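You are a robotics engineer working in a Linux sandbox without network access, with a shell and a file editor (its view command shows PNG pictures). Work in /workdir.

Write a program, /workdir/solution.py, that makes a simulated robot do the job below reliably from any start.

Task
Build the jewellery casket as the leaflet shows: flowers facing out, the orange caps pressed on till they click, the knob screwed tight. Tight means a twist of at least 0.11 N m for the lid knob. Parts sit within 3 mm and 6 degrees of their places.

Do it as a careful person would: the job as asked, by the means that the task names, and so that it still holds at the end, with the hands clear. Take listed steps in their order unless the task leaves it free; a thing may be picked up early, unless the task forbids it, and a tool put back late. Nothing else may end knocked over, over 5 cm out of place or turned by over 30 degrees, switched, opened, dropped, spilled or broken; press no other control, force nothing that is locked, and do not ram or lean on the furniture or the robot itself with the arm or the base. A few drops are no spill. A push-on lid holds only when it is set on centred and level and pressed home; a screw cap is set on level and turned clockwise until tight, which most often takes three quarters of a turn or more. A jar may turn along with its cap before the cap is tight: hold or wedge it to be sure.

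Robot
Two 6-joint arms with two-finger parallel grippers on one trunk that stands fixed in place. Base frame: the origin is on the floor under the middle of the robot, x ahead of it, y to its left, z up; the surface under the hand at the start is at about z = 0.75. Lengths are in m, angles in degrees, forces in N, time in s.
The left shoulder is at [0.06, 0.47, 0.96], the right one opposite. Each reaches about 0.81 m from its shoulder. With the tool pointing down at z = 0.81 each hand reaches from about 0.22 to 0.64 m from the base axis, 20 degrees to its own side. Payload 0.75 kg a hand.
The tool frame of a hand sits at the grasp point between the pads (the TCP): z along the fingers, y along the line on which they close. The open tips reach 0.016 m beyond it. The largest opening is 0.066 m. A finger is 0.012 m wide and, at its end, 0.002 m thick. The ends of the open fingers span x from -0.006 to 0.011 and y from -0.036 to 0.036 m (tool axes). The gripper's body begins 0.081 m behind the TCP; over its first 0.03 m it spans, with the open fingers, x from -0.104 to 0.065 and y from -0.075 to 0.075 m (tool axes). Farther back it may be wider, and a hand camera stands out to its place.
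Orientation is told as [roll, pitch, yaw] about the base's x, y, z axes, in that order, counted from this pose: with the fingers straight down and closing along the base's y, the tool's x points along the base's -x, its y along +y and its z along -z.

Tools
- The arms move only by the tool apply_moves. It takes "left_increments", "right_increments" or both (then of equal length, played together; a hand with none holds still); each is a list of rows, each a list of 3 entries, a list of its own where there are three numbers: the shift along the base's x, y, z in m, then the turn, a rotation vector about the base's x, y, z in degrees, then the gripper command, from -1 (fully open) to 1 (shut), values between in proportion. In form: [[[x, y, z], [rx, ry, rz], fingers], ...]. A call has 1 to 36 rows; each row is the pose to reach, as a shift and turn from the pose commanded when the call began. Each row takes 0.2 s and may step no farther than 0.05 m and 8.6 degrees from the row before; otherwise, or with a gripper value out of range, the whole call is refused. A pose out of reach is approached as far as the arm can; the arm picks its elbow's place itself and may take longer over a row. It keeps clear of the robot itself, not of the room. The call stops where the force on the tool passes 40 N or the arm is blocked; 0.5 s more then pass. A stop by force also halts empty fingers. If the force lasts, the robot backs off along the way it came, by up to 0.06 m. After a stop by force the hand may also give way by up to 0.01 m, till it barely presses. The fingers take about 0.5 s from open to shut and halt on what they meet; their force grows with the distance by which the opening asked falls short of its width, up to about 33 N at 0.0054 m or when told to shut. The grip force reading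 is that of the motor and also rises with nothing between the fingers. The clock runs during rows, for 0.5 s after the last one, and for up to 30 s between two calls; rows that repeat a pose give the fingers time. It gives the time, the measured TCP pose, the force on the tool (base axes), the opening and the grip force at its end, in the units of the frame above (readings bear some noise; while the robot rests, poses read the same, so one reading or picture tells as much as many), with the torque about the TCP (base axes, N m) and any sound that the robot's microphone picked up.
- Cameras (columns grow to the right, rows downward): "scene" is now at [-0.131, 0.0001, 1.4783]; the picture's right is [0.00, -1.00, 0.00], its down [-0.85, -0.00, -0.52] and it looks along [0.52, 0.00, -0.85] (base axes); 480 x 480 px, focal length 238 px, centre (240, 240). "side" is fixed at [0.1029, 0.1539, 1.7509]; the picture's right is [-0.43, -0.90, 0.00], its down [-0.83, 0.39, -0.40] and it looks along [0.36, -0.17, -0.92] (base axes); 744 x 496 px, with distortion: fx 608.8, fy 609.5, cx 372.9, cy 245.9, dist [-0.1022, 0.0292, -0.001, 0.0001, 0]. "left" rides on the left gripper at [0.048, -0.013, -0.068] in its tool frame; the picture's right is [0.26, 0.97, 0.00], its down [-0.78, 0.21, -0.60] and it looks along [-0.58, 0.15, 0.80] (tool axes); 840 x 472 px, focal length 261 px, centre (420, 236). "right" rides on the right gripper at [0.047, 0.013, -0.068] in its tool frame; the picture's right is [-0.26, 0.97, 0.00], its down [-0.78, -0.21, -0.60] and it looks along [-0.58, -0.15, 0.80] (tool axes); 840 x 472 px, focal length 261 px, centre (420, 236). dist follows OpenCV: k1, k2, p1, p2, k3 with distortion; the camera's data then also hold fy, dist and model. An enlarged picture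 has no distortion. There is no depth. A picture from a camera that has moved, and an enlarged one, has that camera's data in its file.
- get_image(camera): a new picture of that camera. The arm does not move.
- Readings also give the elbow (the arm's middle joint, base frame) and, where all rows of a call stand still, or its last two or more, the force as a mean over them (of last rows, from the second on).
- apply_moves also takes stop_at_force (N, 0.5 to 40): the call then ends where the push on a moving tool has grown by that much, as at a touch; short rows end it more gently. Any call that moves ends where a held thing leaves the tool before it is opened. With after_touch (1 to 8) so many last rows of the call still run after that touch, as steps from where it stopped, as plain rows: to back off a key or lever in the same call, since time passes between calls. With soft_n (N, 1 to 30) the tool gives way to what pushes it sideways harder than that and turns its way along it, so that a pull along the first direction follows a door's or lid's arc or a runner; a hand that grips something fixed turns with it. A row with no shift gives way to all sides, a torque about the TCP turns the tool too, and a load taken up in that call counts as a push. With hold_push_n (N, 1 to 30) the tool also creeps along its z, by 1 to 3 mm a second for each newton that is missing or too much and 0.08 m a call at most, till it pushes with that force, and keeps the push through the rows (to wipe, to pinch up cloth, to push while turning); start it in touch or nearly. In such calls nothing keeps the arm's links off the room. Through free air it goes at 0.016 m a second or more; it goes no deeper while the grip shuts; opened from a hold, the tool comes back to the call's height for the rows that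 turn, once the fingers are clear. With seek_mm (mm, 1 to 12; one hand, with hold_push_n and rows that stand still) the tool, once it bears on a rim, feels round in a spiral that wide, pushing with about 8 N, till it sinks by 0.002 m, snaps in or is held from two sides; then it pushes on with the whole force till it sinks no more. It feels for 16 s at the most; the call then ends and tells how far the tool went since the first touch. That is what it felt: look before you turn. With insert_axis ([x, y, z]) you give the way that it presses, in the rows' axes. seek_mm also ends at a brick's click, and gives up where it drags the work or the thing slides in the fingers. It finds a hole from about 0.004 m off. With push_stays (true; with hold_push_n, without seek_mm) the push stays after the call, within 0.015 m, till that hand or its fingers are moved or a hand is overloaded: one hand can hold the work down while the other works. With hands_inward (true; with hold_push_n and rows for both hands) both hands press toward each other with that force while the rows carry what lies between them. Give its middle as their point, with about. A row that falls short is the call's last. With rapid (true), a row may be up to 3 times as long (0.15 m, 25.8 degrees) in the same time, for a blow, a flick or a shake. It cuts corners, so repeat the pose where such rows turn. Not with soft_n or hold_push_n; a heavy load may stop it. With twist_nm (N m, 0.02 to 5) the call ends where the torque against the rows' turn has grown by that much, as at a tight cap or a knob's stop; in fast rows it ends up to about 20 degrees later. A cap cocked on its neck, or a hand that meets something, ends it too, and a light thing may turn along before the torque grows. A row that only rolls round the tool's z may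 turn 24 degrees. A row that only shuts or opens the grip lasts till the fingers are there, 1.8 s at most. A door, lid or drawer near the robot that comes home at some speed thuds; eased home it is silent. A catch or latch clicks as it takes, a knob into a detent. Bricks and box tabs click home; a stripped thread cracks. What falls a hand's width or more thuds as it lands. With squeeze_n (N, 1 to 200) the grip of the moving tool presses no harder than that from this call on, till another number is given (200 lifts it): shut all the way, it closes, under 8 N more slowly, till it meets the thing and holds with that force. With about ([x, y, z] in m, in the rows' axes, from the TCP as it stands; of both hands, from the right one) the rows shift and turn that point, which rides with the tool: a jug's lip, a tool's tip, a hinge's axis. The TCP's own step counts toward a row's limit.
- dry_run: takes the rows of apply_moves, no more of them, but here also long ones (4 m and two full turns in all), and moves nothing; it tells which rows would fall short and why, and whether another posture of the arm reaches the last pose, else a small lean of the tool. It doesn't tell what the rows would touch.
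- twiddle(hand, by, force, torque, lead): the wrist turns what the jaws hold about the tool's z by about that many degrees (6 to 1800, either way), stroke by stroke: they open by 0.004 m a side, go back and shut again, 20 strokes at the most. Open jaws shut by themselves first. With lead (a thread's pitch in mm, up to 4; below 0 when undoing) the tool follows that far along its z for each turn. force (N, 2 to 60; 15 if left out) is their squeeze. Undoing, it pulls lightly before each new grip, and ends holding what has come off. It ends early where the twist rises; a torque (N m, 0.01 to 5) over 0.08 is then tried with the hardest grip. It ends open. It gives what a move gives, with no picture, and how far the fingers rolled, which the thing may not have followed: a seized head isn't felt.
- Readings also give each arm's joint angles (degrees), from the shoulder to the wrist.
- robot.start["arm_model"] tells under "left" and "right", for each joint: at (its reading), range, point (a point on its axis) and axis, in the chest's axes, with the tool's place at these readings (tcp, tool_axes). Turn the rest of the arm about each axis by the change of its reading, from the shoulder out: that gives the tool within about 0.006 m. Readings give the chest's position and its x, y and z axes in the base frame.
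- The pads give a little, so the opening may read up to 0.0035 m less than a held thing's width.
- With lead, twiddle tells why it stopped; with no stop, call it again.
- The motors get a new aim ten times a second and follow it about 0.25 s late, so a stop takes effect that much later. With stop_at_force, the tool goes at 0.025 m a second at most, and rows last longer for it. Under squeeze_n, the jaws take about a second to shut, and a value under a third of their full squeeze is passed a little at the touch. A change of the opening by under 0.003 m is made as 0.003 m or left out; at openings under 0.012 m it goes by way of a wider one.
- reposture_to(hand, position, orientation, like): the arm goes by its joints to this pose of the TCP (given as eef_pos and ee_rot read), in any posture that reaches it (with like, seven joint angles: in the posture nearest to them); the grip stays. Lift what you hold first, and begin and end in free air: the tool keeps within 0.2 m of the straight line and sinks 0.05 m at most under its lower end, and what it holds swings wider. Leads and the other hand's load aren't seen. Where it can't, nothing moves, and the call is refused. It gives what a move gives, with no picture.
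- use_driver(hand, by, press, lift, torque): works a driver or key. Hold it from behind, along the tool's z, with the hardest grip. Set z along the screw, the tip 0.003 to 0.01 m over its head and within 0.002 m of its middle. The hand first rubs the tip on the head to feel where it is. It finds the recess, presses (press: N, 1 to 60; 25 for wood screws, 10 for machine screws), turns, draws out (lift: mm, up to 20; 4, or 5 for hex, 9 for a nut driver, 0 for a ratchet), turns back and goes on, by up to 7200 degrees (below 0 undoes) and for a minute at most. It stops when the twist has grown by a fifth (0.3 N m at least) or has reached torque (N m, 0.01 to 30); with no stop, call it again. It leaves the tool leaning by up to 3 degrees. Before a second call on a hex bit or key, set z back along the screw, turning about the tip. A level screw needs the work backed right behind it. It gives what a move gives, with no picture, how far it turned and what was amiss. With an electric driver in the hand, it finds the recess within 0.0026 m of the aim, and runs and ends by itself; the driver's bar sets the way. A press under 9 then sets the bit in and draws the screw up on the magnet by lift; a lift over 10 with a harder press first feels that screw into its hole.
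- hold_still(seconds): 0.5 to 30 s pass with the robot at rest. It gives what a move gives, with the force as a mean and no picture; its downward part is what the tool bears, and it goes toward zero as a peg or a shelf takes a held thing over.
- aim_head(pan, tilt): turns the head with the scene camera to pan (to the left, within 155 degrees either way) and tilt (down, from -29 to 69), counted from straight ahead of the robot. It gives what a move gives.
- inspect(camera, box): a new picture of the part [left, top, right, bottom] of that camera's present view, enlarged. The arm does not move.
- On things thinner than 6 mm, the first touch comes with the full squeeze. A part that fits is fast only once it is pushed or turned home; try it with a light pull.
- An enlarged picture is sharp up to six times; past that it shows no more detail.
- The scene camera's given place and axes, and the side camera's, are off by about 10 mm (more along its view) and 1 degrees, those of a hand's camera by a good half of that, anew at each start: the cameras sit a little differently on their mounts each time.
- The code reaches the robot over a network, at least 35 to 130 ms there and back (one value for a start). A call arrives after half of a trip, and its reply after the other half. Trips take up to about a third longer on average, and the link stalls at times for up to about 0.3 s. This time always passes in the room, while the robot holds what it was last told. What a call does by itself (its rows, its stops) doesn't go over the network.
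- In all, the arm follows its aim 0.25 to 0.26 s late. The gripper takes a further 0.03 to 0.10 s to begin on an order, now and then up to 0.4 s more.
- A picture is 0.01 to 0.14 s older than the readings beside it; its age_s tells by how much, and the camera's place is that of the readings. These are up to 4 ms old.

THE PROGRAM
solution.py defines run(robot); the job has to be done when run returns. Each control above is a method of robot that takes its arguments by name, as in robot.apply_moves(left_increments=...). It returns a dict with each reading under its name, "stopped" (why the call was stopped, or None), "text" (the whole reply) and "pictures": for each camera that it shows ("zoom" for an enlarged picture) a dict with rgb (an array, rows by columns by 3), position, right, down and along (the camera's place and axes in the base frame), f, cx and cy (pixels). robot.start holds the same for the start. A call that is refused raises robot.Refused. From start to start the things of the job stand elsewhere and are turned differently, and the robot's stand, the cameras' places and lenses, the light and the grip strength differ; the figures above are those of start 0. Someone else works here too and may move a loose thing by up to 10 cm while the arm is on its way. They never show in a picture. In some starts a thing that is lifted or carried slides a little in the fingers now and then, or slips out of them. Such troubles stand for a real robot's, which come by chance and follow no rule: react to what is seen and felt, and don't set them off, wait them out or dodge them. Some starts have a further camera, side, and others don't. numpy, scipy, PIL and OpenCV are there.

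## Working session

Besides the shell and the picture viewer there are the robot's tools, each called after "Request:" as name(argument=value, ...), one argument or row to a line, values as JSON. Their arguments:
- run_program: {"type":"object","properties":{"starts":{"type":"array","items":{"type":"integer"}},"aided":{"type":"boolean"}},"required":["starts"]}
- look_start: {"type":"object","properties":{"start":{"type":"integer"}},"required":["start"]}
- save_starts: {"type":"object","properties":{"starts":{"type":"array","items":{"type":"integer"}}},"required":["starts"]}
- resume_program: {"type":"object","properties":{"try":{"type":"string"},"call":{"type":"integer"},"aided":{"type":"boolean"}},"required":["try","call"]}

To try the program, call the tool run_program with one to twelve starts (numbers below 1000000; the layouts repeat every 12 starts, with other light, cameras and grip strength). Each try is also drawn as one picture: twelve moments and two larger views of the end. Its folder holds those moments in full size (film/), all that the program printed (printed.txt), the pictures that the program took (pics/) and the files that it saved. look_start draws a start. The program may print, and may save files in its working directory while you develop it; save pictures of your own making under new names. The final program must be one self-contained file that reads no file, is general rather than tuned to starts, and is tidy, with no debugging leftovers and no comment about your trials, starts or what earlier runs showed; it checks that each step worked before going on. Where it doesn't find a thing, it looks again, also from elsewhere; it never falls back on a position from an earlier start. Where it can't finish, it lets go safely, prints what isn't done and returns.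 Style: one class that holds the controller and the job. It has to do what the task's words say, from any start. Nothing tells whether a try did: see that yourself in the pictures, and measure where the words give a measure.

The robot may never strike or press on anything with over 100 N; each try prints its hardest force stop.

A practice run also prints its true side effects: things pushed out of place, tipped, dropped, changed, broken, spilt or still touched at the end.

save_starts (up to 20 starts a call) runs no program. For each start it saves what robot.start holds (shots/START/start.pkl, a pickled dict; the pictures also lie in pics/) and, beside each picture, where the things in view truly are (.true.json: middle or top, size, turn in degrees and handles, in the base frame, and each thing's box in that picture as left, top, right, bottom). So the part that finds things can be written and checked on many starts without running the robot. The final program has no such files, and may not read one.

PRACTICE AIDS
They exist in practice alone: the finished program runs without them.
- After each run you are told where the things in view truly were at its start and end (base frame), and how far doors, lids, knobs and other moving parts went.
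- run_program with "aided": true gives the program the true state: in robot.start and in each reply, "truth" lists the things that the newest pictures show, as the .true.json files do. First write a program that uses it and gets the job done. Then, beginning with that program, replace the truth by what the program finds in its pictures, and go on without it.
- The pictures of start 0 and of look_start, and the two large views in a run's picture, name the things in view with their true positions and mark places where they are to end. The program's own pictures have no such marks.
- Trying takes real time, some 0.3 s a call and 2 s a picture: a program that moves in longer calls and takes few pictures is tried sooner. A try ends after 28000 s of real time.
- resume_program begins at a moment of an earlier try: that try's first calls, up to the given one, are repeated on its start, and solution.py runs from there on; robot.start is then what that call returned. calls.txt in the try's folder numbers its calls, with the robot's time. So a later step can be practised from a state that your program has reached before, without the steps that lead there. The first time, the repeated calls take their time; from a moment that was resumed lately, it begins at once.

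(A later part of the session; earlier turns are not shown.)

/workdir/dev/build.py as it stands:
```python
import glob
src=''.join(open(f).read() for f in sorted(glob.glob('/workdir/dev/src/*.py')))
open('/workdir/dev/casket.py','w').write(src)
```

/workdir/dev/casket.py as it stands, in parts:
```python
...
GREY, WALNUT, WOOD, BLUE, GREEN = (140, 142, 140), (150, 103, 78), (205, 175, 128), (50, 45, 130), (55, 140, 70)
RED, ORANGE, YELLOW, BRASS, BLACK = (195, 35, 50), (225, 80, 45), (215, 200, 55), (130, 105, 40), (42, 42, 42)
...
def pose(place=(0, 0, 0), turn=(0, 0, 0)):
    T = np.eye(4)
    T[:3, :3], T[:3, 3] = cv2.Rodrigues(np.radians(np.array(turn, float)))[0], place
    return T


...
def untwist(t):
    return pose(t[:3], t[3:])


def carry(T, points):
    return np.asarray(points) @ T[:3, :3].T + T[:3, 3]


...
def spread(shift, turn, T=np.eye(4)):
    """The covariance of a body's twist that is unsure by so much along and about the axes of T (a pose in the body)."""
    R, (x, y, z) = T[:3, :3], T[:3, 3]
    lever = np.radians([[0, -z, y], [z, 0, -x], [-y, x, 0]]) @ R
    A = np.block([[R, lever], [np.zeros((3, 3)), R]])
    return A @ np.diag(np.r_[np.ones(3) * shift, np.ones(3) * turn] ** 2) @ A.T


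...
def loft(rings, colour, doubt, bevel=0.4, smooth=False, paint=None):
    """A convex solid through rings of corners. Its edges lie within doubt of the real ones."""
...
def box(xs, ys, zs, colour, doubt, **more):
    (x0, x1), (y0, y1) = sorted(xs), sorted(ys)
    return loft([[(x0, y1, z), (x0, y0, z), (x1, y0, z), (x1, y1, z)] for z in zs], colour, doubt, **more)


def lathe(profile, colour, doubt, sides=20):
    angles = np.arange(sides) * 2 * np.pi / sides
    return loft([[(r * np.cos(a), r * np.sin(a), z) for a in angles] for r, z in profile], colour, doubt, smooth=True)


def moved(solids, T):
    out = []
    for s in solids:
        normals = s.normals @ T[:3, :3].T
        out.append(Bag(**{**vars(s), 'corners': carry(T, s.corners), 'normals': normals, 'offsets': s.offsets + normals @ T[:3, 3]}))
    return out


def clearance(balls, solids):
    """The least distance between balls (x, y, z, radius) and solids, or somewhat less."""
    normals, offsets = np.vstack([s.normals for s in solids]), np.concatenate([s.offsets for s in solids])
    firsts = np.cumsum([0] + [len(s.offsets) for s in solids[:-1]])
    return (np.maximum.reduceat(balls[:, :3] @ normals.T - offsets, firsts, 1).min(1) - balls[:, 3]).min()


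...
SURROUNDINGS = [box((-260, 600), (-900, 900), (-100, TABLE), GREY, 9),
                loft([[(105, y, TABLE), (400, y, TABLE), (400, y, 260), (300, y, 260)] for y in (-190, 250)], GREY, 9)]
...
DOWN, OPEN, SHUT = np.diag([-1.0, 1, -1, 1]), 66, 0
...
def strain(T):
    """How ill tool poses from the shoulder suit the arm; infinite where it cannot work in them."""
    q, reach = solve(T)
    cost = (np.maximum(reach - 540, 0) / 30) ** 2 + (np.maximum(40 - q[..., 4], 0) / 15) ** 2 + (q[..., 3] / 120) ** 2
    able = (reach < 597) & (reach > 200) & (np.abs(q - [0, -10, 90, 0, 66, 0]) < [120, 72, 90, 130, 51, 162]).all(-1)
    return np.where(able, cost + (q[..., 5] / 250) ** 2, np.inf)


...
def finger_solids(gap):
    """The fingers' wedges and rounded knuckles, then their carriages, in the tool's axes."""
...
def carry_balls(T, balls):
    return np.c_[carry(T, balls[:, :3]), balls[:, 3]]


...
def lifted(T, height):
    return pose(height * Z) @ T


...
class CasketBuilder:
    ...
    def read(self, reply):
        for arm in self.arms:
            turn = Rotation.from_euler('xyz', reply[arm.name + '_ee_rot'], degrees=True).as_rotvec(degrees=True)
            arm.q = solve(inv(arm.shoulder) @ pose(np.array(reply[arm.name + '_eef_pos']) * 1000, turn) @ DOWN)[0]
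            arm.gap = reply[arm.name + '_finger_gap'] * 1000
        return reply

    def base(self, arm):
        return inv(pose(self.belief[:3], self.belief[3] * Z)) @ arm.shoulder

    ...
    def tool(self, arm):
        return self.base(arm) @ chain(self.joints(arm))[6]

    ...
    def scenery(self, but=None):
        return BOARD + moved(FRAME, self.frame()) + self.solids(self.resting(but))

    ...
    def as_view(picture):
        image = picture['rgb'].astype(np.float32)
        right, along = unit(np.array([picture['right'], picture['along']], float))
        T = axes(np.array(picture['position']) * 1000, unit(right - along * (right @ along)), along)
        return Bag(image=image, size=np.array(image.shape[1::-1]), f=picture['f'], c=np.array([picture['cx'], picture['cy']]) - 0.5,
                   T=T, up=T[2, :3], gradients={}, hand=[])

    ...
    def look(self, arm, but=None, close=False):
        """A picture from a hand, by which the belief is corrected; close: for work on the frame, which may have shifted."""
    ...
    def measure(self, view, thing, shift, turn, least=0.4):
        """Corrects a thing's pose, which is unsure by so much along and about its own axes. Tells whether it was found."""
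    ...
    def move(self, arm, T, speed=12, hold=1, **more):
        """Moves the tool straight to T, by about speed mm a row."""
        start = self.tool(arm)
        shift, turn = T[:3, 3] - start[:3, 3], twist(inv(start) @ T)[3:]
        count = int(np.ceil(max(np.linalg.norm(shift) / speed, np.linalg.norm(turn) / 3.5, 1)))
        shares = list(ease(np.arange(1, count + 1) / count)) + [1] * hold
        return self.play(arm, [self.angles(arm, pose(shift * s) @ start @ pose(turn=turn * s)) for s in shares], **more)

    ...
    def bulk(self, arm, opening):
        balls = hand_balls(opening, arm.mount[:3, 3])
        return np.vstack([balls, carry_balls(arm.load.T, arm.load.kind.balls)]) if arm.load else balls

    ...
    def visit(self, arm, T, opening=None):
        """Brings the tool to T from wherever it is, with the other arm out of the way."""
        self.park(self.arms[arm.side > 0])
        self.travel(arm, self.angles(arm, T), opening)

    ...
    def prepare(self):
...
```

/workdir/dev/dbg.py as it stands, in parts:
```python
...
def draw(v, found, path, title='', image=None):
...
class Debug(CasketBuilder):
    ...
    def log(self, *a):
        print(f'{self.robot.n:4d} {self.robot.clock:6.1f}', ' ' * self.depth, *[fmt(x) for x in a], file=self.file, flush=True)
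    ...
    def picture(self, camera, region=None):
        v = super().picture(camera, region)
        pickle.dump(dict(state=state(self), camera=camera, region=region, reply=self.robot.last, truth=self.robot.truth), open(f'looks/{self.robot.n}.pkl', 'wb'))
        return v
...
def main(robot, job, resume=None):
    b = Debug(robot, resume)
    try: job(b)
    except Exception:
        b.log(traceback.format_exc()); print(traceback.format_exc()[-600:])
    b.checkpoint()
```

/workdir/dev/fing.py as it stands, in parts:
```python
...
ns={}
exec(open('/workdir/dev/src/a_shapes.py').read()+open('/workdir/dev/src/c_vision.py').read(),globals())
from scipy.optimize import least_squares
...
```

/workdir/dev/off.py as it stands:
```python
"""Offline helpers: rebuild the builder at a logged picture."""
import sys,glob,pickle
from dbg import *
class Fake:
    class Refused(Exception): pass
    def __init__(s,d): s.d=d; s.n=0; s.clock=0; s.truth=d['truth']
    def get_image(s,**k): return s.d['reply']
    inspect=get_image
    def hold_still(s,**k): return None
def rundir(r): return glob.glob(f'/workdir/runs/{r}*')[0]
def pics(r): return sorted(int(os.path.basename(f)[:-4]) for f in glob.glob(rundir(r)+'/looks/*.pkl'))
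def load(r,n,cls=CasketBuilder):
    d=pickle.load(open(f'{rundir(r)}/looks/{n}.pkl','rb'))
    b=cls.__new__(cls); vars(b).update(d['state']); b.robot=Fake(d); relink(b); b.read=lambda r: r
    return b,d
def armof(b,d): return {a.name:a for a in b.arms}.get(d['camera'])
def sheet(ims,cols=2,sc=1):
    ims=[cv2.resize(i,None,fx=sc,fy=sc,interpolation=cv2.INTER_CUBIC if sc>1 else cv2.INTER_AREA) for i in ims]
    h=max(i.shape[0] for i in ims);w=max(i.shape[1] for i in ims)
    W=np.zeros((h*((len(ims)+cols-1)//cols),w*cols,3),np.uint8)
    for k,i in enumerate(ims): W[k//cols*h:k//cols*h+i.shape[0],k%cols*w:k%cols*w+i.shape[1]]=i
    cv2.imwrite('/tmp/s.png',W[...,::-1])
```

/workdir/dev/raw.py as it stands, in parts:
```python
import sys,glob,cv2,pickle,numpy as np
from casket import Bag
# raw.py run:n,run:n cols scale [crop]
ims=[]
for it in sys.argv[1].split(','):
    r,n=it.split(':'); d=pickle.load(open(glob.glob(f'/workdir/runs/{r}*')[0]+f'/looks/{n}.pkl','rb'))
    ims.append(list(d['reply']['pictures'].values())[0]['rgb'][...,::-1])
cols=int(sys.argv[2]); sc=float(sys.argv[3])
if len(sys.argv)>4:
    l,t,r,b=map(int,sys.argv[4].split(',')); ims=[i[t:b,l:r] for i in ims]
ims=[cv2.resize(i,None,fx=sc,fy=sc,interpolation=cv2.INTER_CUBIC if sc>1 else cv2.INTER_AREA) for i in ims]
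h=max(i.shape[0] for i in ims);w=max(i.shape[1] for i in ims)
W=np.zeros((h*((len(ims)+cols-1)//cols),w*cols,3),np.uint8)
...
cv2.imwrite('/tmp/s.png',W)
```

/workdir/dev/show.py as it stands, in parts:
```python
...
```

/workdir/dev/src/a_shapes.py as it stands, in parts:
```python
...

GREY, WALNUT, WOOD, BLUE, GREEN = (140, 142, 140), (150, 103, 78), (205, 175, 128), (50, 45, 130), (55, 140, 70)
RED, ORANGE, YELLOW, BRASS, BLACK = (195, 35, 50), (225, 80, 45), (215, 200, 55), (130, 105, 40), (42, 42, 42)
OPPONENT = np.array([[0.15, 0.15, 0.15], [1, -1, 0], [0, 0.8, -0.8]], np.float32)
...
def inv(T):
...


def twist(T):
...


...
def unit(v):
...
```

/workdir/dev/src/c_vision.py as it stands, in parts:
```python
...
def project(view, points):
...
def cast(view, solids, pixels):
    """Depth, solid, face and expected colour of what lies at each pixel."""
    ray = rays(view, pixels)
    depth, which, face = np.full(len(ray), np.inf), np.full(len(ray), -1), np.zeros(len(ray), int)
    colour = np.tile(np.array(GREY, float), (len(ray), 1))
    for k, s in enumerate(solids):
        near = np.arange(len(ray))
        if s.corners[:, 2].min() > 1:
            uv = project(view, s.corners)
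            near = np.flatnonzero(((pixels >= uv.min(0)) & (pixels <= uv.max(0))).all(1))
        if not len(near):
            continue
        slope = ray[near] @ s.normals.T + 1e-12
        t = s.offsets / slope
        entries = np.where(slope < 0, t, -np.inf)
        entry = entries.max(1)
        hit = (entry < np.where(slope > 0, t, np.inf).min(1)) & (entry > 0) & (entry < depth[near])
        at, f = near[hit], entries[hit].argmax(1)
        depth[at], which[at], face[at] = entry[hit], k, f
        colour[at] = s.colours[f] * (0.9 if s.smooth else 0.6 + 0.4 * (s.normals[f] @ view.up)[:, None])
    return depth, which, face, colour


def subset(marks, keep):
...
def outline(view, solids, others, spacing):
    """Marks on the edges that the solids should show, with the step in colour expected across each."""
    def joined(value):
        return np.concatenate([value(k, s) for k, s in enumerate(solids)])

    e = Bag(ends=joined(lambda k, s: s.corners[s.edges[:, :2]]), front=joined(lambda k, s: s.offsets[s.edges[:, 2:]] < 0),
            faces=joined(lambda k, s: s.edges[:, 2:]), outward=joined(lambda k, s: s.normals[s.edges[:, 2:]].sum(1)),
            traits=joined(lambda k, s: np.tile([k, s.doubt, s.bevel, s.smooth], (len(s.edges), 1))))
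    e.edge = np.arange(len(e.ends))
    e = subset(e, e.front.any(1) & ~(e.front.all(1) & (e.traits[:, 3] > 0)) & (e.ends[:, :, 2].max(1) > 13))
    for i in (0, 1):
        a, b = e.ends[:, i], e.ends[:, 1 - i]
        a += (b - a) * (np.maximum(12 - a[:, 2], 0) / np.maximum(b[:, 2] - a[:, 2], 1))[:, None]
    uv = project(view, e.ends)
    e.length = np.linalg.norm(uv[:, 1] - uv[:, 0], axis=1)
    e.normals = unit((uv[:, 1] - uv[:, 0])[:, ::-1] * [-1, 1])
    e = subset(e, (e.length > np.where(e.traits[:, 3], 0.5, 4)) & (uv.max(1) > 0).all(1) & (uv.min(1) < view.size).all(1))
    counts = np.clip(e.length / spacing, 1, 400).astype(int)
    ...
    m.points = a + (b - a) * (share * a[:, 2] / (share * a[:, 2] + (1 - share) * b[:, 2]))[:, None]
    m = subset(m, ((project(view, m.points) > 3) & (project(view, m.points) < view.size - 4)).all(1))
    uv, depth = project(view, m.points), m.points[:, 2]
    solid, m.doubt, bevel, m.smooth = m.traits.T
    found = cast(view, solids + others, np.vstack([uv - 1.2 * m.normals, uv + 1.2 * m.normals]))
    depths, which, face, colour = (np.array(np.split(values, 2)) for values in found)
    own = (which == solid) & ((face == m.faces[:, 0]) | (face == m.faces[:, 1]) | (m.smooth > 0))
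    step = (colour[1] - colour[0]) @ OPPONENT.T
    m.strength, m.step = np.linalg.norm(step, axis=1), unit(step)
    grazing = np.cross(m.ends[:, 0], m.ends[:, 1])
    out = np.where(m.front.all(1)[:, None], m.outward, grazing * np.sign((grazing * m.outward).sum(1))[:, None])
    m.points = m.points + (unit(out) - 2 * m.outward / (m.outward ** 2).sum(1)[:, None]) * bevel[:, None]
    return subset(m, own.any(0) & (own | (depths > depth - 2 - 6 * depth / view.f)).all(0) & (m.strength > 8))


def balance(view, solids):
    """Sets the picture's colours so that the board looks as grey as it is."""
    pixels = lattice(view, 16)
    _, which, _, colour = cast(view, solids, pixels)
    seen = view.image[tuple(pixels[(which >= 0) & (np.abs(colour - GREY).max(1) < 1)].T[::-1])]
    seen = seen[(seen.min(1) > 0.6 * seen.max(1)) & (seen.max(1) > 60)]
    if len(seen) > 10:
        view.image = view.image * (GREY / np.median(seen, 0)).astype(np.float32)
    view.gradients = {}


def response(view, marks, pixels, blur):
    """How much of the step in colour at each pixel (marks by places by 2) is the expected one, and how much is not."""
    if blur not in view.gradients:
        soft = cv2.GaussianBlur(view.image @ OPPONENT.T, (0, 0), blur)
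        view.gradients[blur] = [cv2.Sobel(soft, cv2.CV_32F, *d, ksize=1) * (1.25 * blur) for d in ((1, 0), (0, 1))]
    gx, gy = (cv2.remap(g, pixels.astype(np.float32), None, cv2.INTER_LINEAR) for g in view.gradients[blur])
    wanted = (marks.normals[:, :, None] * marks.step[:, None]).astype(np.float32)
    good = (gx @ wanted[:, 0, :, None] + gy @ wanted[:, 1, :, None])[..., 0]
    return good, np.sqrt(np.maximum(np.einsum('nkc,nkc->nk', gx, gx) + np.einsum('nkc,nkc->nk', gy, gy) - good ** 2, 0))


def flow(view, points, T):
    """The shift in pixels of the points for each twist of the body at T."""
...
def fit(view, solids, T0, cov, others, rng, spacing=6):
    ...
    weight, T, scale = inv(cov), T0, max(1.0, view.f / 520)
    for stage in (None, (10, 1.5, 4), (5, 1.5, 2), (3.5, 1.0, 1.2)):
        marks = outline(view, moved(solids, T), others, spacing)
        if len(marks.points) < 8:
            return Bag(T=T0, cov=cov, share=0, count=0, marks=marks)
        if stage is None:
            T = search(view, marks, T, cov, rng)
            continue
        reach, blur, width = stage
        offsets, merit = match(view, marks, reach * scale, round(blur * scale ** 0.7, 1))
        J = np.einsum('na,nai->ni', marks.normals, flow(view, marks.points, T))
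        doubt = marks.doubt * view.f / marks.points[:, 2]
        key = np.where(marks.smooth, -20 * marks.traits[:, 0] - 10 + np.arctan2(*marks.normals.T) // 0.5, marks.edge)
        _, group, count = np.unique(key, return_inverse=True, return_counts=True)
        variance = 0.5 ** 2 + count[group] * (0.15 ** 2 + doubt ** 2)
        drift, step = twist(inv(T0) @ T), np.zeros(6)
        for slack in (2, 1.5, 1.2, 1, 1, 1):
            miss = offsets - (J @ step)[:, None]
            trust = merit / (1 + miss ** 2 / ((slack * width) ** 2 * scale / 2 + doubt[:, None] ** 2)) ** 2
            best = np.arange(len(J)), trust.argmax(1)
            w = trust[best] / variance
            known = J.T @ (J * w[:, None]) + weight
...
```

View /tmp/s.png

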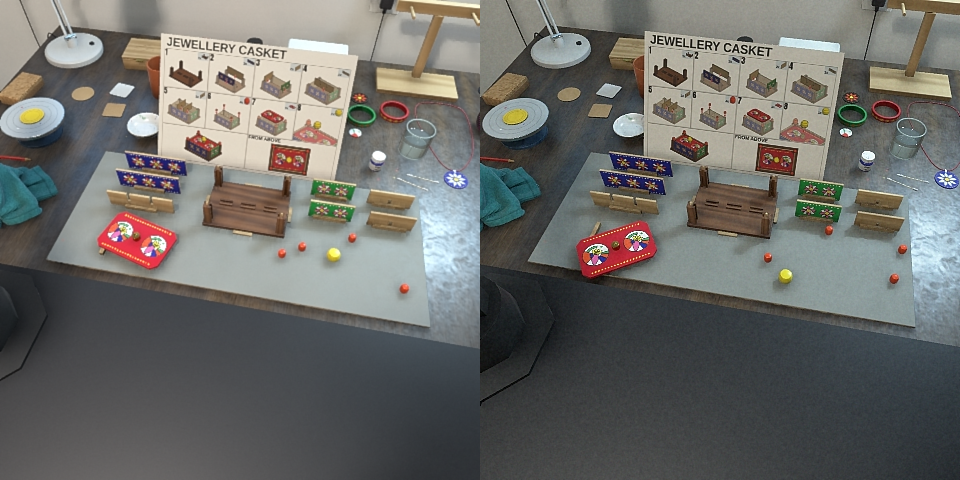

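```bash
cd /workdir/dev; python3 - <<'EOF'
import re
p='src/a_shapes.py'; s=open(p).read()
s=s.replace("(140, 142, 140), (150, 103, 78), (205, 175, 128), (50, 45, 130), (55, 140, 70)","(140, 142, 140), (102, 76, 60), (180, 155, 116), (70, 62, 140), (75, 150, 90)")
open(p,'w').write(s)
p='src/c_vision.py'; s=open(p).read()
s=s.replace("0.6 + 0.4 * (s.normals[f] @ view.up)[:, None]","0.65 + 0.35 * (s.normals[f] @ view.up)[:, None]")
s=s.replace("""    m.strength, m.step = np.linalg.norm(step, axis=1), unit(step)
""","""    m.strength, m.step = np.linalg.norm(step, axis=1), unit(step)
    m.run = np.where(m.smooth, -20 * solid - 10 + np.arctan2(*m.normals.T) // 0.5, m.edge)
    m.sides = (which * [[1], [199]]).sum(0)
""")
s=s.replace("""    view.gradients = {}


def response""","""    view.gradients = {}


def adapt(view, marks, width):
    \"\"\"Blends the expected steps with those that the picture shows along each run of marks, as light and shade vary.\"\"\"
    uv = project(view, marks.points)[:, None] + np.array([[-width], [width]]) * marks.normals[:, None]
    colours = cv2.remap(view.image, uv.astype(np.float32), None, cv2.INTER_LINEAR) @ OPPONENT.T
    _, group = np.unique(np.c_[marks.run, marks.sides], axis=0, return_inverse=True)
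    step = marks.step * marks.strength[:, None]
    seen = np.array([np.vstack([(colours[:, 1] - colours[:, 0])[group == g], step[group == g][:1]]).mean(0) for g in range(group.max() + 1)])
    step = 0.35 * step + 0.65 * seen[group]
    marks.strength, marks.step = np.maximum(np.linalg.norm(step, axis=1), 10), unit(step)


def response""")
s=s.replace("""        reach, blur, width = stage
""","""        reach, blur, width = stage
        if reach < 6:
            adapt(view, marks, 1.5 * blur * scale)
""")
s=s.replace("""        key = np.where(marks.smooth, -20 * marks.traits[:, 0] - 10 + np.arctan2(*marks.normals.T) // 0.5, marks.edge)
        _, group, count = np.unique(key, return""","""        _, group, count = np.unique(marks.run, return""")
s=s.replace("& (m.strength > 8))","& (m.strength > 5))")
open(p,'w').write(s)
EOF
python3 build.py; cat > t11.py <<'EOF'
from off import *
ims=[]
class B(CasketBuilder):
    def fit(s,view,solids,T,cov,others,*a,**k):
        f=super().fit(view,solids,T,cov,others,*a,**k); s.f=f
        print(f'   share {f.share:.2f} n {f.count} d {twist(inv(T) @ f.T)} sd {np.sqrt(np.diag(f.cov))}'); return f
for it in sys.argv[1].split(','):
    r,n=it.split(':'); b,d=load(r,n,B); arm=armof(b,d); print(it)
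    v=b.look(arm,close=True)
    if arm.load: b.measure(v, arm.load, (1.5, 1, 1), (0.7, 2.5, 1.5))
    ims.append(draw(v,b.f,None)[:260,340:560])
sheet(ims,4,1.8)
EOF
python3 t11.py 010_start5:74,010_start7:77,010_start5:33,010_start5:45
```

```text
010_start5:74
   share 0.79 n 234 d [-0.7  -0.95 -0.65 -0.04  0.07  0.05] sd [0.1  0.13 0.23 0.11 0.11 0.04]
   share 0.67 n 122 d [ 0.01 -0.01 -0.01  0.01 -0.01  0.  ] sd [0.09 0.11 0.2  0.09 0.1  0.04]
   share 0.78 n 183 d [ 0.09 -1.49  0.01 -1.92  0.46  0.07] sd [0.22 0.2  0.94 0.23 0.24 0.21]
010_start7:77
   share 0.83 n 206 d [-0.66  0.2  -0.85  0.13  0.09  0.1 ] sd [0.11 0.13 0.26 0.12 0.12 0.04]
   share 0.70 n 98 d [-0.    0.02  0.03  0.03 -0.02 -0.  ] sd [0.1  0.12 0.23 0.11 0.11 0.04]
   share 0.78 n 196 d [-0.32  0.09 -0.07  0.13  0.49  0.19] sd [0.19 0.27 0.97 0.36 0.23 0.16]
010_start5:33
   share 0.77 n 307 d [-0.3   0.23 -0.15  0.05  0.06  0.03] sd [0.08 0.06 0.13 0.05 0.07 0.03]
   share 0.74 n 211 d [-0.05  0.02  0.04  0.    0.02 -0.  ] sd [0.08 0.05 0.11 0.04 0.06 0.04]
   share 0.78 n 186 d [-0.1  -0.2  -0.06 -0.24  0.08 -0.06] sd [0.23 0.21 0.93 0.29 0.22 0.21]
010_start5:45
   share 0.69 n 291 d [-0.71  0.95  0.38  0.11  0.16  0.03] sd [0.08 0.05 0.12 0.04 0.07 0.03]
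   share 0.76 n 223 d [-0.15  0.06  0.09  0.01  0.04 -0.06] sd [0.08 0.05 0.1  0.04 0.06 0.04]
   share 0.79 n 184 d [ 0.    0.03 -0.02  0.07 -0.07 -0.1 ] sd [0.23 0.22 0.93 0.3  0.23 0.23]
```

View /tmp/s.png

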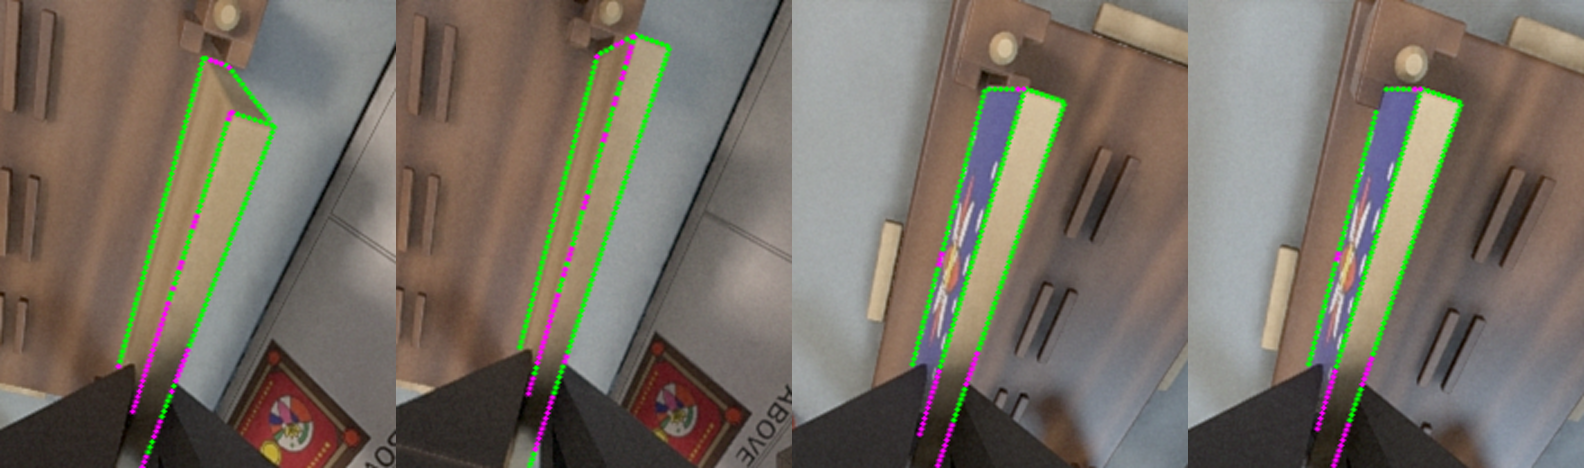

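```bash
cd /workdir
cat > solution.py <<'EOF'
import sys
sys.path.insert(0,'/workdir/dev')
from dbg import *
def job(b):
    T0=b.robot.start['truth']
    b.prepare()
    site=inv(pose(b.belief[:3],b.belief[3]*Z))
    F=[np.array(t['centre'])*1000 for t in T0 if t['name']=='casket frame'][0]*[1,1,0]+[0,0,758]
    caps=0
    for t in sorted(T0,key=lambda t:-t['tilt']):
        if t['name'] not in ('painted lid','lid knob','corner cap'): continue
        if t['name']=='corner cap':
            caps+=1
            if caps>(3 if F[1]<20 else 1): continue
        p=np.array(t['centre'])*1000-F; lid=t['name']=='painted lid'
        arm=b.arms[0 if lid else 1]
        for leans,dist in (((0,10,20),95 if lid else 50),((50,60,40),80 if lid else 45),((-30,-20),70 if lid else 45))[:3 if lid or t['tilt']>20 else 2]:
            st=[pose(p,Z*yaw)@pose(turn=Y*lean)@DOWN@pose((-20,0,-dist)) for yaw in range(0,360,20) for lean in leans]
            c=strain(inv(b.base(arm))@np.array(st)); balls,sol=b.bulk(arm,OPEN),b.scenery()+SURROUNDINGS+[box((p[0]-20,p[0]+20),(p[1]-20,p[1]+20),(0,20),GREY,1)]
            ok=[k for k in np.argsort(c) if np.isfinite(c[k]) and clearance(carry_balls(st[k],balls),sol)>14]
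            if not ok: continue
            b.visit(arm,lifted(st[ok[0]],40)); b.move(arm,st[ok[0]])
            v=b.look(arm); q=carry(inv(v.T),p); uv=project(v,q); r=max(70,(85 if lid else 22)*v.f/q[2]*1.1)
            bx=[int(np.clip(uv[0]-r,0,840-2*r)),int(np.clip(uv[1]-r*.56,0,472-1.12*r))]; bx+=[int(bx[0]+2*r),int(bx[1]+1.12*r)]
            b.picture(arm.name,bx); b.log('ZOOM',t['name'],t['tilt'],t['yaw'],p)
            if lid:
                q=carry(inv(v.T),p+[0,0,5]); uv=project(v,q); b.picture(arm.name,[int(uv[0]-70),int(max(uv[1]-40,0)),int(uv[0]+70),int(max(uv[1]-40,0)+80)]); b.log('ZOOM boss')
            b.move(arm,lifted(st[ok[0]],40))
def run(robot): main(robot, job)
EOF
```

```text
(no output)
```

Request:
run_program(
  starts=[2,9],
  aided=true,
)

```text
start 2: the program ran to its end; ended at 114 s after 57 calls; force stops 0; side effects: none; picture: runs/011_start2/film.png
truly, at the start (base frame, m): long painted panel middle [0.556, 0.325, 0.783], turned -90.0 degrees; long painted panel middle [0.501, 0.325, 0.783], turned -90.0 degrees; short painted panel middle [0.556, -0.075, 0.783], turned -90.0 degrees; short painted panel middle [0.496, -0.075, 0.783], turned -90.0 degrees; long divider middle [0.446, 0.325, 0.779], turned -90.0 degrees; short divider middle [0.556, -0.2, 0.779], turned -90.0 degrees; short divider middle [0.496, -0.2, 0.779], turned -90.0 degrees; painted lid middle [0.356, 0.325, 0.78], turned -90.0 degrees; corner cap middle [0.387, -0.055, 0.767], turned -131.0 degrees; corner cap middle [0.358, -0.119, 0.767], turned -81.0 degrees; corner cap middle [0.422, -0.04, 0.767], turned -117.0 degrees; corner cap middle [0.355, -0.177, 0.767], turned 37.0 degrees; lid knob middle [0.639, -0.245, 0.761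], turned -28.0 degrees; grey project board middle [0.441, 0.1, 0.759], turned -90.0 degrees; casket frame middle [0.486, 0.1, 0.792], turned -90.0 degrees; casket leaflet middle [0.69, 0.13, 0.874], turned -90.0 degrees
truly, at the end (base frame, m): long painted panel middle [0.556, 0.325, 0.783], turned -90.0 degrees; long painted panel middle [0.501, 0.325, 0.783], turned -90.0 degrees; short painted panel middle [0.556, -0.075, 0.783], turned -90.0 degrees; short painted panel middle [0.496, -0.075, 0.783], turned -90.0 degrees; long divider middle [0.446, 0.325, 0.779], turned -90.0 degrees; short divider middle [0.556, -0.2, 0.779], turned -90.0 degrees; short divider middle [0.496, -0.2, 0.779], turned -90.0 degrees; painted lid middle [0.356, 0.325, 0.78], turned -90.0 degrees; corner cap middle [0.387, -0.055, 0.767], turned -131.0 degrees; corner cap middle [0.358, -0.119, 0.767], turned -81.0 degrees; corner cap middle [0.422, -0.04, 0.767], turned -117.0 degrees; corner cap middle [0.355, -0.177, 0.767], turned 37.0 degrees; lid knob middle [0.639, -0.245, 0.761], turned -28.0 degrees; grey project board middle [0.441, 0.1, 0.759], turned -90.0 degrees; casket frame middle [0.486, 0.1, 0.792], turned -90.0 degrees; painted t-shirt middle [0.403, 0.639, 0.782], its own corners (two of the hem, then the upper outer ends) [[0.324, 0.635, 0.751], [0.396, 0.643, 0.751], [0.452, 0.541, 0.751], [0.348, 0.716, 0.751]], the middle of its top edge [0.487, 0.617, 0.755], 20% lying open

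start 9: the program ran to its end; ended at 132 s after 76 calls; force stops 0; side effects: none; picture: runs/011_start9/film.png
truly, at the start (base frame, m): long painted panel middle [0.606, 0.225, 0.783], turned -90.0 degrees; long painted panel middle [0.551, 0.225, 0.783], turned -90.0 degrees; short painted panel middle [0.606, -0.175, 0.783], turned -90.0 degrees; short painted panel middle [0.546, -0.175, 0.783], turned -90.0 degrees; long divider middle [0.496, 0.225, 0.779], turned -90.0 degrees; short divider middle [0.606, -0.3, 0.779], turned -90.0 degrees; short divider middle [0.546, -0.3, 0.779], turned -90.0 degrees; painted lid middle [0.398, 0.302, 0.777], turned -167.0 degrees; corner cap middle [0.35, -0.167, 0.767], turned -118.0 degrees; corner cap middle [0.665, -0.251, 0.758], turned -80.0 degrees; corner cap middle [0.492, -0.345, 0.767], turned -94.0 degrees; corner cap middle [0.415, -0.402, 0.759], turned -93.0 degrees; lid knob middle [0.359, -0.121, 0.769], turned 90.0 degrees; grey project board middle [0.491, 0.0, 0.759], turned -90.0 degrees; casket frame middle [0.536, 0.0, 0.792], turned -90.0 degrees; cotton bud middle [0.685, -0.36, 0.752], turned 70.0 degrees
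truly, at the end (base frame, m): long painted panel middle [0.606, 0.225, 0.783], turned -90.0 degrees; long painted panel middle [0.551, 0.225, 0.783], turned -90.0 degrees; short painted panel middle [0.606, -0.175, 0.783], turned -90.0 degrees; short painted panel middle [0.546, -0.175, 0.783], turned -90.0 degrees; long divider middle [0.496, 0.225, 0.779], turned -90.0 degrees; short divider middle [0.606, -0.3, 0.779], turned -90.0 degrees; short divider middle [0.546, -0.3, 0.779], turned -90.0 degrees; painted lid middle [0.398, 0.302, 0.777], turned -167.0 degrees; corner cap middle [0.35, -0.167, 0.767], turned -118.0 degrees; corner cap middle [0.665, -0.251, 0.758], turned -80.0 degrees; corner cap middle [0.492, -0.345, 0.767], turned -94.0 degrees; lid knob middle [0.359, -0.122, 0.769], turned 90.0 degrees; grey project board middle [0.491, 0.0, 0.759], turned -90.0 degrees; casket frame middle [0.536, 0.0, 0.792], turned -90.0 degrees; painted t-shirt middle [0.453, 0.539, 0.782], its own corners (two of the hem, then the upper outer ends) [[0.374, 0.535, 0.751], [0.446, 0.543, 0.751], [0.502, 0.441, 0.751], [0.398, 0.616, 0.751]], the middle of its top edge [0.537, 0.517, 0.755], 20% lying open; casket leaflet middle [0.74, 0.03, 0.874], turned -90.0 degrees
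```

```bash
cd /workdir/dev; for r in 2 9; do grep -E "ZOOM|look |Error" ../runs/011_start$r/log.txt | cut -c1-130; done; L=$(for r in 2 9; do grep ZOOM ../runs/011_start$r/log.txt | awk -v r=$r '{printf "011_start%s:%s,",r,$1}'; done | sed 's/,$//'); echo $L; python3 raw.py $L 5 0.45
```

```text
   9   16.0   look left True site [480.77  91.1  757.89  -1.26] frame [-0. -0. -0.] off [-1.02  0.45 -0.37  0.41  0.44 -2.13]
  15   34.6   look right True site [488.23  97.06 758.39  -1.46] frame [0. 0. 0.] off [-0.63 -0.59  0.72  1.63  0.   -0.76]
  20   51.3  look right True site [488.6   99.84 759.08  -0.31] frame [-0. -0. -0.] off [-0.93 -0.38  0.22  2.24  0.11 -2.53]
  21   51.3  ZOOM lid knob 180 -28.00 [ 153. -345.    3.]
  27   66.1  look left True site [487.46  99.27 760.54  -0.15] frame [0. 0. 0.] off [ 0.02  0.29 -0.76  0.25  0.83 -2.12]
  28   66.1  ZOOM painted lid 0 -90.00 [-130.  225.   22.]
  29   66.1  ZOOM boss
  34   73.6  look left True site [486.48  99.87 760.86  -0.05] frame [-0. -0. -0.] off [ 0.02  0.06 -0.56  0.19  0.87 -2.22]
  35   73.6  ZOOM painted lid 0 -90.00 [-130.  225.   22.]
  36   73.6  ZOOM boss
  41   83.1  look left True site [486.3   99.61 759.94  -0.03] frame [0. 0. 0.] off [ 0.06  0.07 -0.42  0.12  0.66 -2.32]
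  42   83.1  ZOOM painted lid 0 -90.00 [-130.  225.   22.]
  43   83.1  ZOOM boss
  49   99.5  look right True site [486.12  99.39 760.25  -0.09] frame [0. 0. 0.] off [-0.85 -0.67  0.68  2.23  0.13 -2.65]
  50   99.5  ZOOM corner cap 0 -131.00 [ -99. -155.    9.]
  55  111.4  look right True site [486.78 100.18 761.29  -0.12] frame [0. 0. 0.] off [-0.72 -0.51  0.28  1.68  0.31 -1.97]
  56  111.4  ZOOM corner cap 0 -131.00 [ -99. -155.    9.]
  10   18.1   look left True site [539.71  -0.98 757.7    0.1 ] frame [-0. -0. -0.] off [ 0.55  0.33 -0.64 -1.2   0.05 -0.32]
  17   38.9   look right True site [537.18  -3.52 757.61  -0.59] frame [-0. -0. -0.] off [ 0.29  0.15  0.13 -1.85  0.36 -4.01]
  21   49.0  look right True site [537.88  -3.21 756.41  -0.31] frame [-0. -0. -0.] off [ 0.15  0.2   0.12 -1.68  0.02 -4.36]
  22   49.0  ZOOM corner cap 152 -93.00 [-121. -402.    1.]
  27   57.7  look right True site [537.36  -3.47 757.1   -0.36] frame [0. 0. 0.] off [ 0.16  0.02  0.11 -1.43  0.18 -4.37]
  28   57.7  ZOOM corner cap 152 -93.00 [-121. -402.    1.]
  34   70.9  look left True site [535.38  -1.26 758.2    0.  ] frame [0. 0. 0.] off [ 0.19 -0.2   0.21 -1.2  -0.03 -0.74]
  35   70.9  ZOOM painted lid 6 -167.00 [-138.  302.   19.]
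  36   70.9  ZOOM boss
  41   79.1  look left True site [535.97  -1.83 758.5   -0.04] frame [0. 0. 0.] off [ 0.24 -0.04 -0.13 -1.24  0.2  -0.6 ]
  42   79.1  ZOOM painted lid 6 -167.00 [-138.  302.   19.]
  43   79.1  ZOOM boss
  48   87.9  look left True site [536.41  -2.25 758.14  -0.1 ] frame [0. 0. 0.] off [ 0.19  0.1  -0.38 -1.31  0.24 -0.56]
  49   87.9  ZOOM painted lid 6 -167.00 [-138.  302.   19.]
  50   87.9  ZOOM boss
  56  102.3  look right True site [535.43  -2.77 758.05  -0.21] frame [0. 0. 0.] off [ 0.25 -0.2   0.41 -1.67  0.38 -4.37]
  57  102.3  ZOOM corner cap 0 -118.00 [-186. -167.    9.]
  62  111.6  look right True site [535.61  -2.72 757.89  -0.19] frame [0. 0. 0.] off [ 0.24 -0.13  0.39 -1.58  0.4  -4.51]
  63  111.6  ZOOM corner cap 0 -118.00 [-186. -167.    9.]
  68  120.7  look right True site [535.78  -2.73 757.82  -0.17] frame [0. 0. 0.] off [ 0.29 -0.11  0.46 -1.83  0.16 -4.35]
  69  120.7  ZOOM lid knob 0 90.00 [-177. -121.   11.]
  74  130.0  look right True site [535.95  -2.79 757.86  -0.14] frame [0. 0. 0.] off [ 0.23 -0.04  0.46 -1.82  0.27 -4.43]
  75  130.0  ZOOM lid knob 0 90.00 [-177. -121.   11.]
011_start2:21,011_start2:28,011_start2:29,011_start2:35,011_start2:36,011_start2:42,011_start2:43,011_start2:50,011_start2:56,011_start9:22,011_start9:28,011_start9:35,011_start9:36,011_start9:42,011_start9:43,011_start9:49,011_start9:50,011_start9:57,011_start9:63,011_start9:69,011_start9:75
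```

View /tmp/s.png

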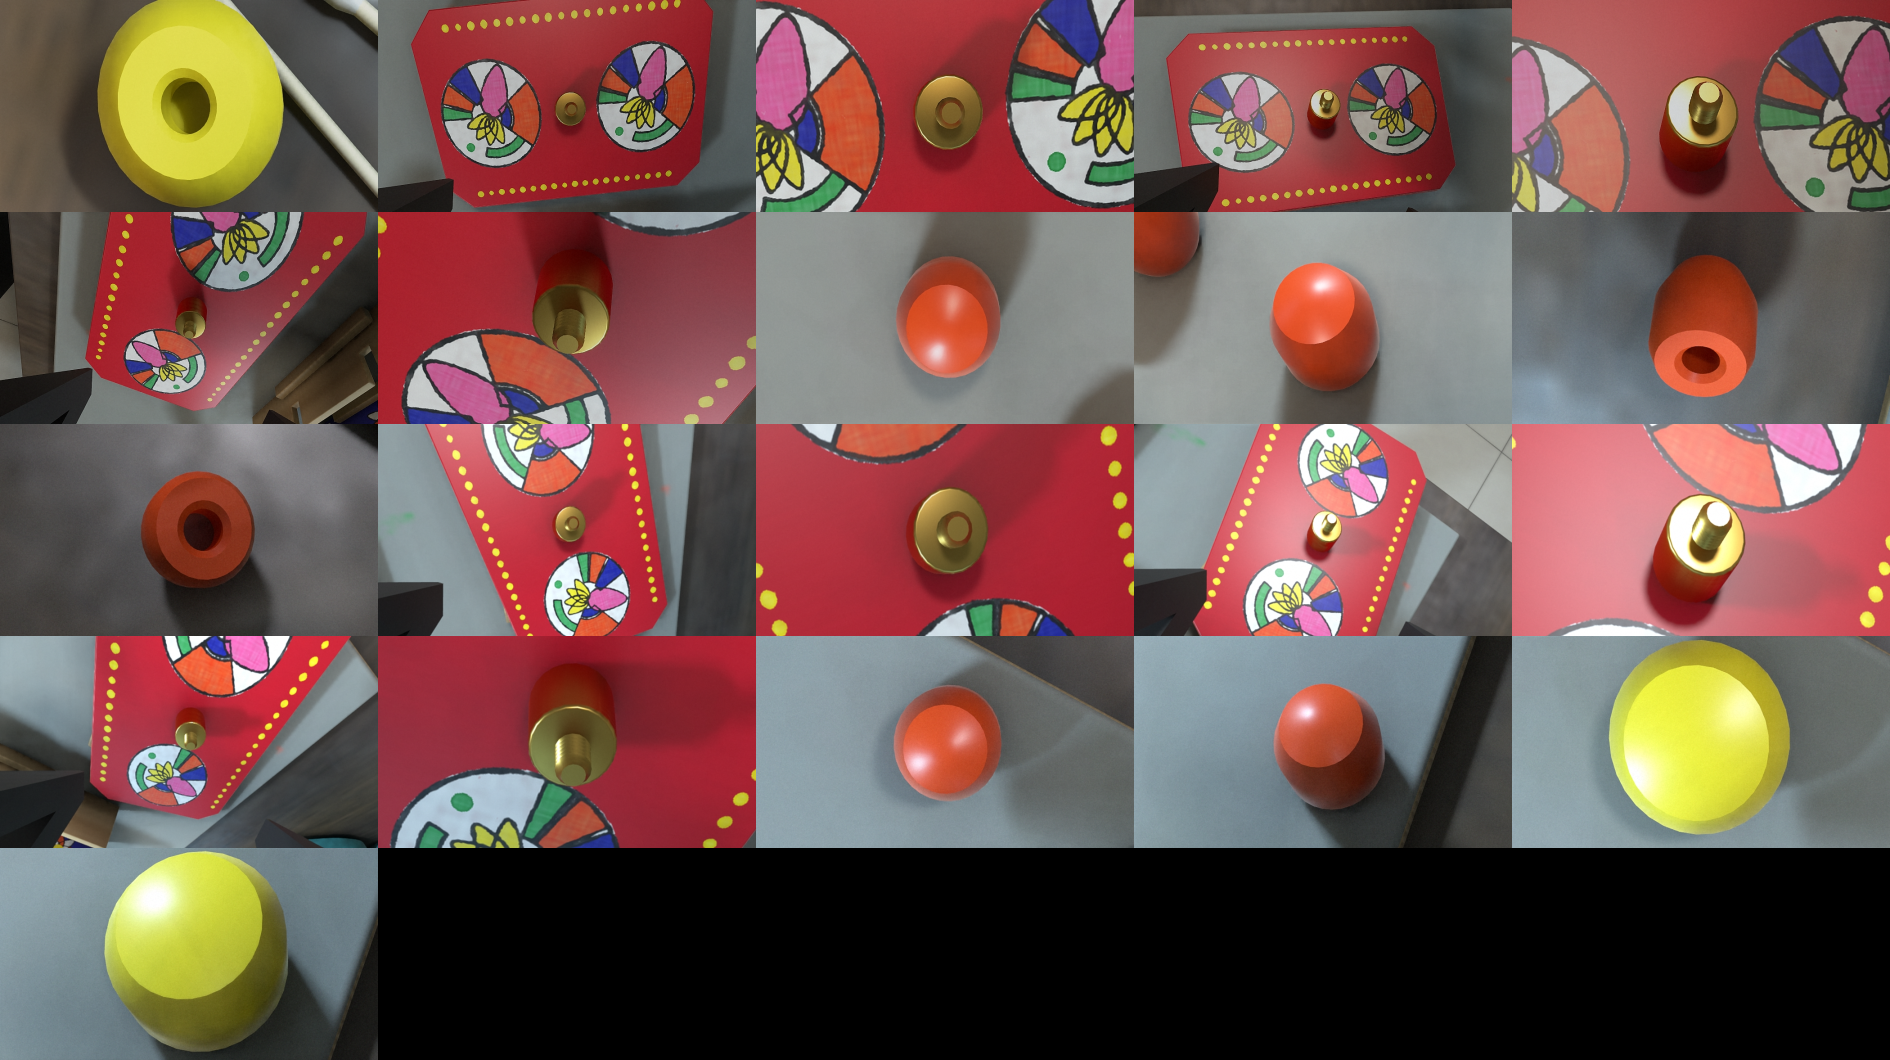

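```bash
cd /workdir/dev; python3 - <<'EOF'
p='src/c_vision.py'; s=open(p).read()
s=s.replace("s.colours[f] * (0.9 if s.smooth else 0.65 + 0.35 * (s.normals[f] @ view.up)[:, None])","s.colours[f] * (0.65 + 0.35 * (s.normals[f] @ view.up)[:, None])")
s=s.replace("""            traits=joined(lambda k, s: np.tile([k, s.doubt, s.bevel, s.smooth], (len(s.edges), 1))))""","""            traits=joined(lambda k, s: np.tile([k, s.doubt, s.bevel, s.smooth], (len(s.edges), 1))),
            soft=joined(lambda k, s: s.smooth & (s.edges[:, 2:].max(1) < len(s.offsets) - 2)))""")
s=s.replace("~(e.front.all(1) & (e.traits[:, 3] > 0))","~(e.front.all(1) & e.soft)")
s=s.replace("    m.sides = (which * [[1], [199]]).sum(0)\n","    m.sides = which[0] + 199 * which[1] + 0.5 * m.soft\n")
open(p,'w').write(s)
EOF
python3 build.py; cat > t12.py <<'EOF'
from off import *
from scipy.optimize import least_squares
def zoomview(r,n,nl):
    b,d=load(r,n); arm=armof(b,d); v=b.as_view(d['reply']['pictures']['zoom']); v.T=b.tool(arm)@arm.mount; v.up=v.T[2,:3]
    b2,d2=load(r,nl); w=b2.as_view(d2['reply']['pictures'][arm.name]); i0=w.image.copy(); balance(w,moved(b.scenery(),inv(v.T))+moved(finger_solids(66),inv(arm.mount)))
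    v.image=v.image*(w.image.mean((0,1))/i0.mean((0,1))).astype(np.float32); v.scen=moved(b.scenery(),inv(v.T)); return v
def barrel(P,h,R,col): return [lathe([(P[0],0),(P[1],h*.12),(P[2],h*.3),(P[3],h*.5),(P[4],h*.7),(P[5],h*.88),(P[6],h)],col,0.1,24)]
def lid(P):
    t,c,rb,hb,rd,hd,rs=P[:7]; a,b=46.5,71.5
    ring=[(a,b-c),(a-c,b),(c-a,b),(-a,b-c),(-a,c-b),(c-a,-b),(a-c,-b),(a,c-b)]
    return [loft([[(x,y,z) for x,y in ring] for z in (0,t)],RED,0.1),lathe([(rb,t),(rb,hb)],(150,25,25),0.1),lathe([(rd,hb),(rd,hd)],BRASS,0.1),lathe([(rs,hd),(rs,P[7])],BRASS,0.1,12)]
which=sys.argv[1]
if which=='cap':
    mk=lambda P:barrel(P,18,8,ORANGE); P=np.array([6.2,7.1,7.8,8,7.7,6.8,5.8]); fix={3:8.0}
    V=[('011_start2',50,49,pose((-99,-155,0))),('011_start2',56,55,pose((-99,-155,0))),('011_start9',57,56,pose((-186,-167,0))),('011_start9',63,62,pose((-186,-167,0)))]
if which=='knob':
    mk=lambda P:barrel(P,22,13,YELLOW); P=np.array([8.7,11,12.6,13,12.6,11.2,9.6]); fix={3:13.0}
    V=[('011_start2',21,20,pose((153,-345,14),180*X)),('011_start9',69,68,pose((-177,-121,0))),('011_start9',75,74,pose((-177,-121,0)))]
if which=='lid':
    mk=lid; P=np.array([5,9,7,17,7,18,3,25.]); fix={}
    V=[('011_start2',n,n-1,pose((-130,225,10))) for n in (28,35,42)]+[('011_start9',n,n-1,pose((-138,302,7),-77*Z)) for n in (35,42,49)]
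views=[zoomview(*x[:3]) for x in V]; Ts=[inv(v.T)@x[3] for v,x in zip(views,V)]; T0=list(Ts); rng=np.random.default_rng(0)
for it in range(4):
    S=mk(P); F=[]
    for k,v in enumerate(views):
        f=max((fit(v,S,Ts[k],spread((3,3,2),(5,5,3) if which=='lid' else (.3,.3,.1)) if it==0 else spread(.5,.3),v.scen,rng,4) for _ in range(3)),key=lambda f:f.share); Ts[k]=f.T; F.append(f)
    def res(x):
        S=mk(x[:len(P)]); E=np.concatenate([s.corners[s.edges[:,:2]] for s in S]); out=[]
        for k,(v,f) in enumerate(zip(views,F)):
            m=subset(f.marks,f.marks.trust>.05); pt=project(v,m.points)+m.normals*m.offset[:,None]; t=x[len(P)+6*k:][:6]
            uv=project(v,carry(Ts[k]@untwist(t),E[m.edge])); n=unit((uv[:,1]-uv[:,0])[:,::-1]*[-1,1])
            out+= [((pt-uv[:,0])*n).sum(1), twist(inv(T0[k])@Ts[k]@untwist(t))*([.1,.1,.1,.01,.01,.01] if which=='lid' else [.3,.3,.5,3,3,.1])]
        return np.concatenate(out+[[(x[i]-val)*100 for i,val in fix.items()],(x[:len(P)]-P)*.5])
    r=least_squares(res,np.r_[P,np.zeros(6*len(V))],loss='soft_l1'); P=r.x[:len(P)]; print(P,[round(f.share,2) for f in F],np.abs(r.fun).mean())
for v,T in zip(views,Ts): print(twist(v.T@T))
sheet([draw(v,f,None)[:,(0 if which=='lid' else 170):(840 if which=='lid' else 670)] for v,f in zip(views,F)],3 if which=='lid' else 4,0.75)
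os.system(f'cp /tmp/s.png /tmp/{which}.png')
EOF
for w in cap knob lid; do python3 t12.py $w; done; python3 -c "
import cv2,numpy as np
I=[cv2.imread(f'/tmp/{w}.png') for w in ('cap','knob','lid')]; W=max(i.shape[1] for i in I)
cv2.imwrite('/tmp/s.png',np.vstack([np.pad(i,((0,0),(0,W-i.shape[1]),(0,0))) for i in I]))"
```

```text
[6.2  7.1  7.88 8.   7.96 6.87 5.93] [np.float64(0.88), np.float64(0.65), np.float64(0.9), np.float64(0.7)] 0.5475713101449291
[6.2  7.16 8.   8.   8.   6.85 5.98] [np.float64(0.76), np.float64(0.62), np.float64(0.92), np.float64(0.74)] 0.41778102531307826
[6.2  7.29 8.1  8.   8.1  6.9  6.06] [np.float64(0.58), np.float64(0.43), np.float64(0.95), np.float64(0.62)] 0.38066873917602356
[6.2  7.29 8.08 8.   8.07 6.81 5.99] [np.float64(0.4), np.float64(0.4), np.float64(0.71), np.float64(0.45)] 0.41808399864428786
[ -99.19 -154.9     0.07   -0.11   -0.19   -0.  ]
[-100.31 -154.27   -0.49   -0.02    0.02   -0.  ]
[-186.31 -167.19    0.11    0.02   -0.26    0.  ]
[-187.41 -166.23    0.69   -0.      0.01   -0.  ]
[ 8.66 11.   12.6  13.   12.82 11.33  9.73] [np.float64(0.57), np.float64(0.61), np.float64(0.52)] 0.9107615371995804
[ 8.66 11.   12.61 13.02 12.91 11.39  9.77] [np.float64(0.6), np.float64(0.74), np.float64(0.56)] 0.8119071117622605
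[ 8.73 11.   12.72 13.11 12.99 11.41  9.83] [np.float64(0.6), np.float64(0.76), np.float64(0.63)] 0.8356853984734747
[ 8.78 11.   12.84 13.11 12.99 11.39  9.82] [np.float64(0.56), np.float64(0.76), np.float64(0.59)] 0.7841159955064154
[ 153.37 -345.88   19.18 -179.77   -0.     -0.13]
[-177.6  -121.69    0.38   -0.06   -0.34   -0.  ]
[-178.24 -120.95    0.86   -0.13   -0.07    0.  ]
[ 1.75 11.35  7.19 13.45  7.25 14.41  3.05 21.2 ] [np.float64(0.75), np.float64(0.47), np.float64(0.54), np.float64(0.39), np.float64(0.71), np.float64(0.57)] 0.25829926188120345
[ 2.06 11.91  7.32 13.73  7.34 14.39  3.05 21.22] [np.float64(0.45), np.float64(0.48), np.float64(0.5), np.float64(0.4), np.float64(0.34), np.float64(0.65)] 0.2126745940401343
[ 2.27 11.94  7.37 14.05  7.42 14.26  3.03 21.35] [np.float64(0.97), np.float64(0.88), np.float64(0.78), np.float64(0.37), np.float64(0.71), np.float64(0.87)] 0.18182231779165162
[ 0.49 11.93  7.4  12.3   7.44 12.38  3.04 19.68] [np.float64(0.96), np.float64(0.8), np.float64(0.9), np.float64(0.35), np.float64(0.8), np.float64(0.89)] 0.17934538571930642
[-129.32  225.33   11.63   -0.09   -0.36   -0.14]
[-129.72  225.1    11.93   -0.1    -0.27    0.07]
[-129.81  224.97   12.79   -0.21   -0.27    0.04]
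[-139.31  301.77   13.31   -6.25    2.47  -78.71]
[-138.05  300.97    9.79   -5.24   -4.12  -76.74]
[-138.26  301.04    9.93   -5.46   -4.54  -76.73]
```

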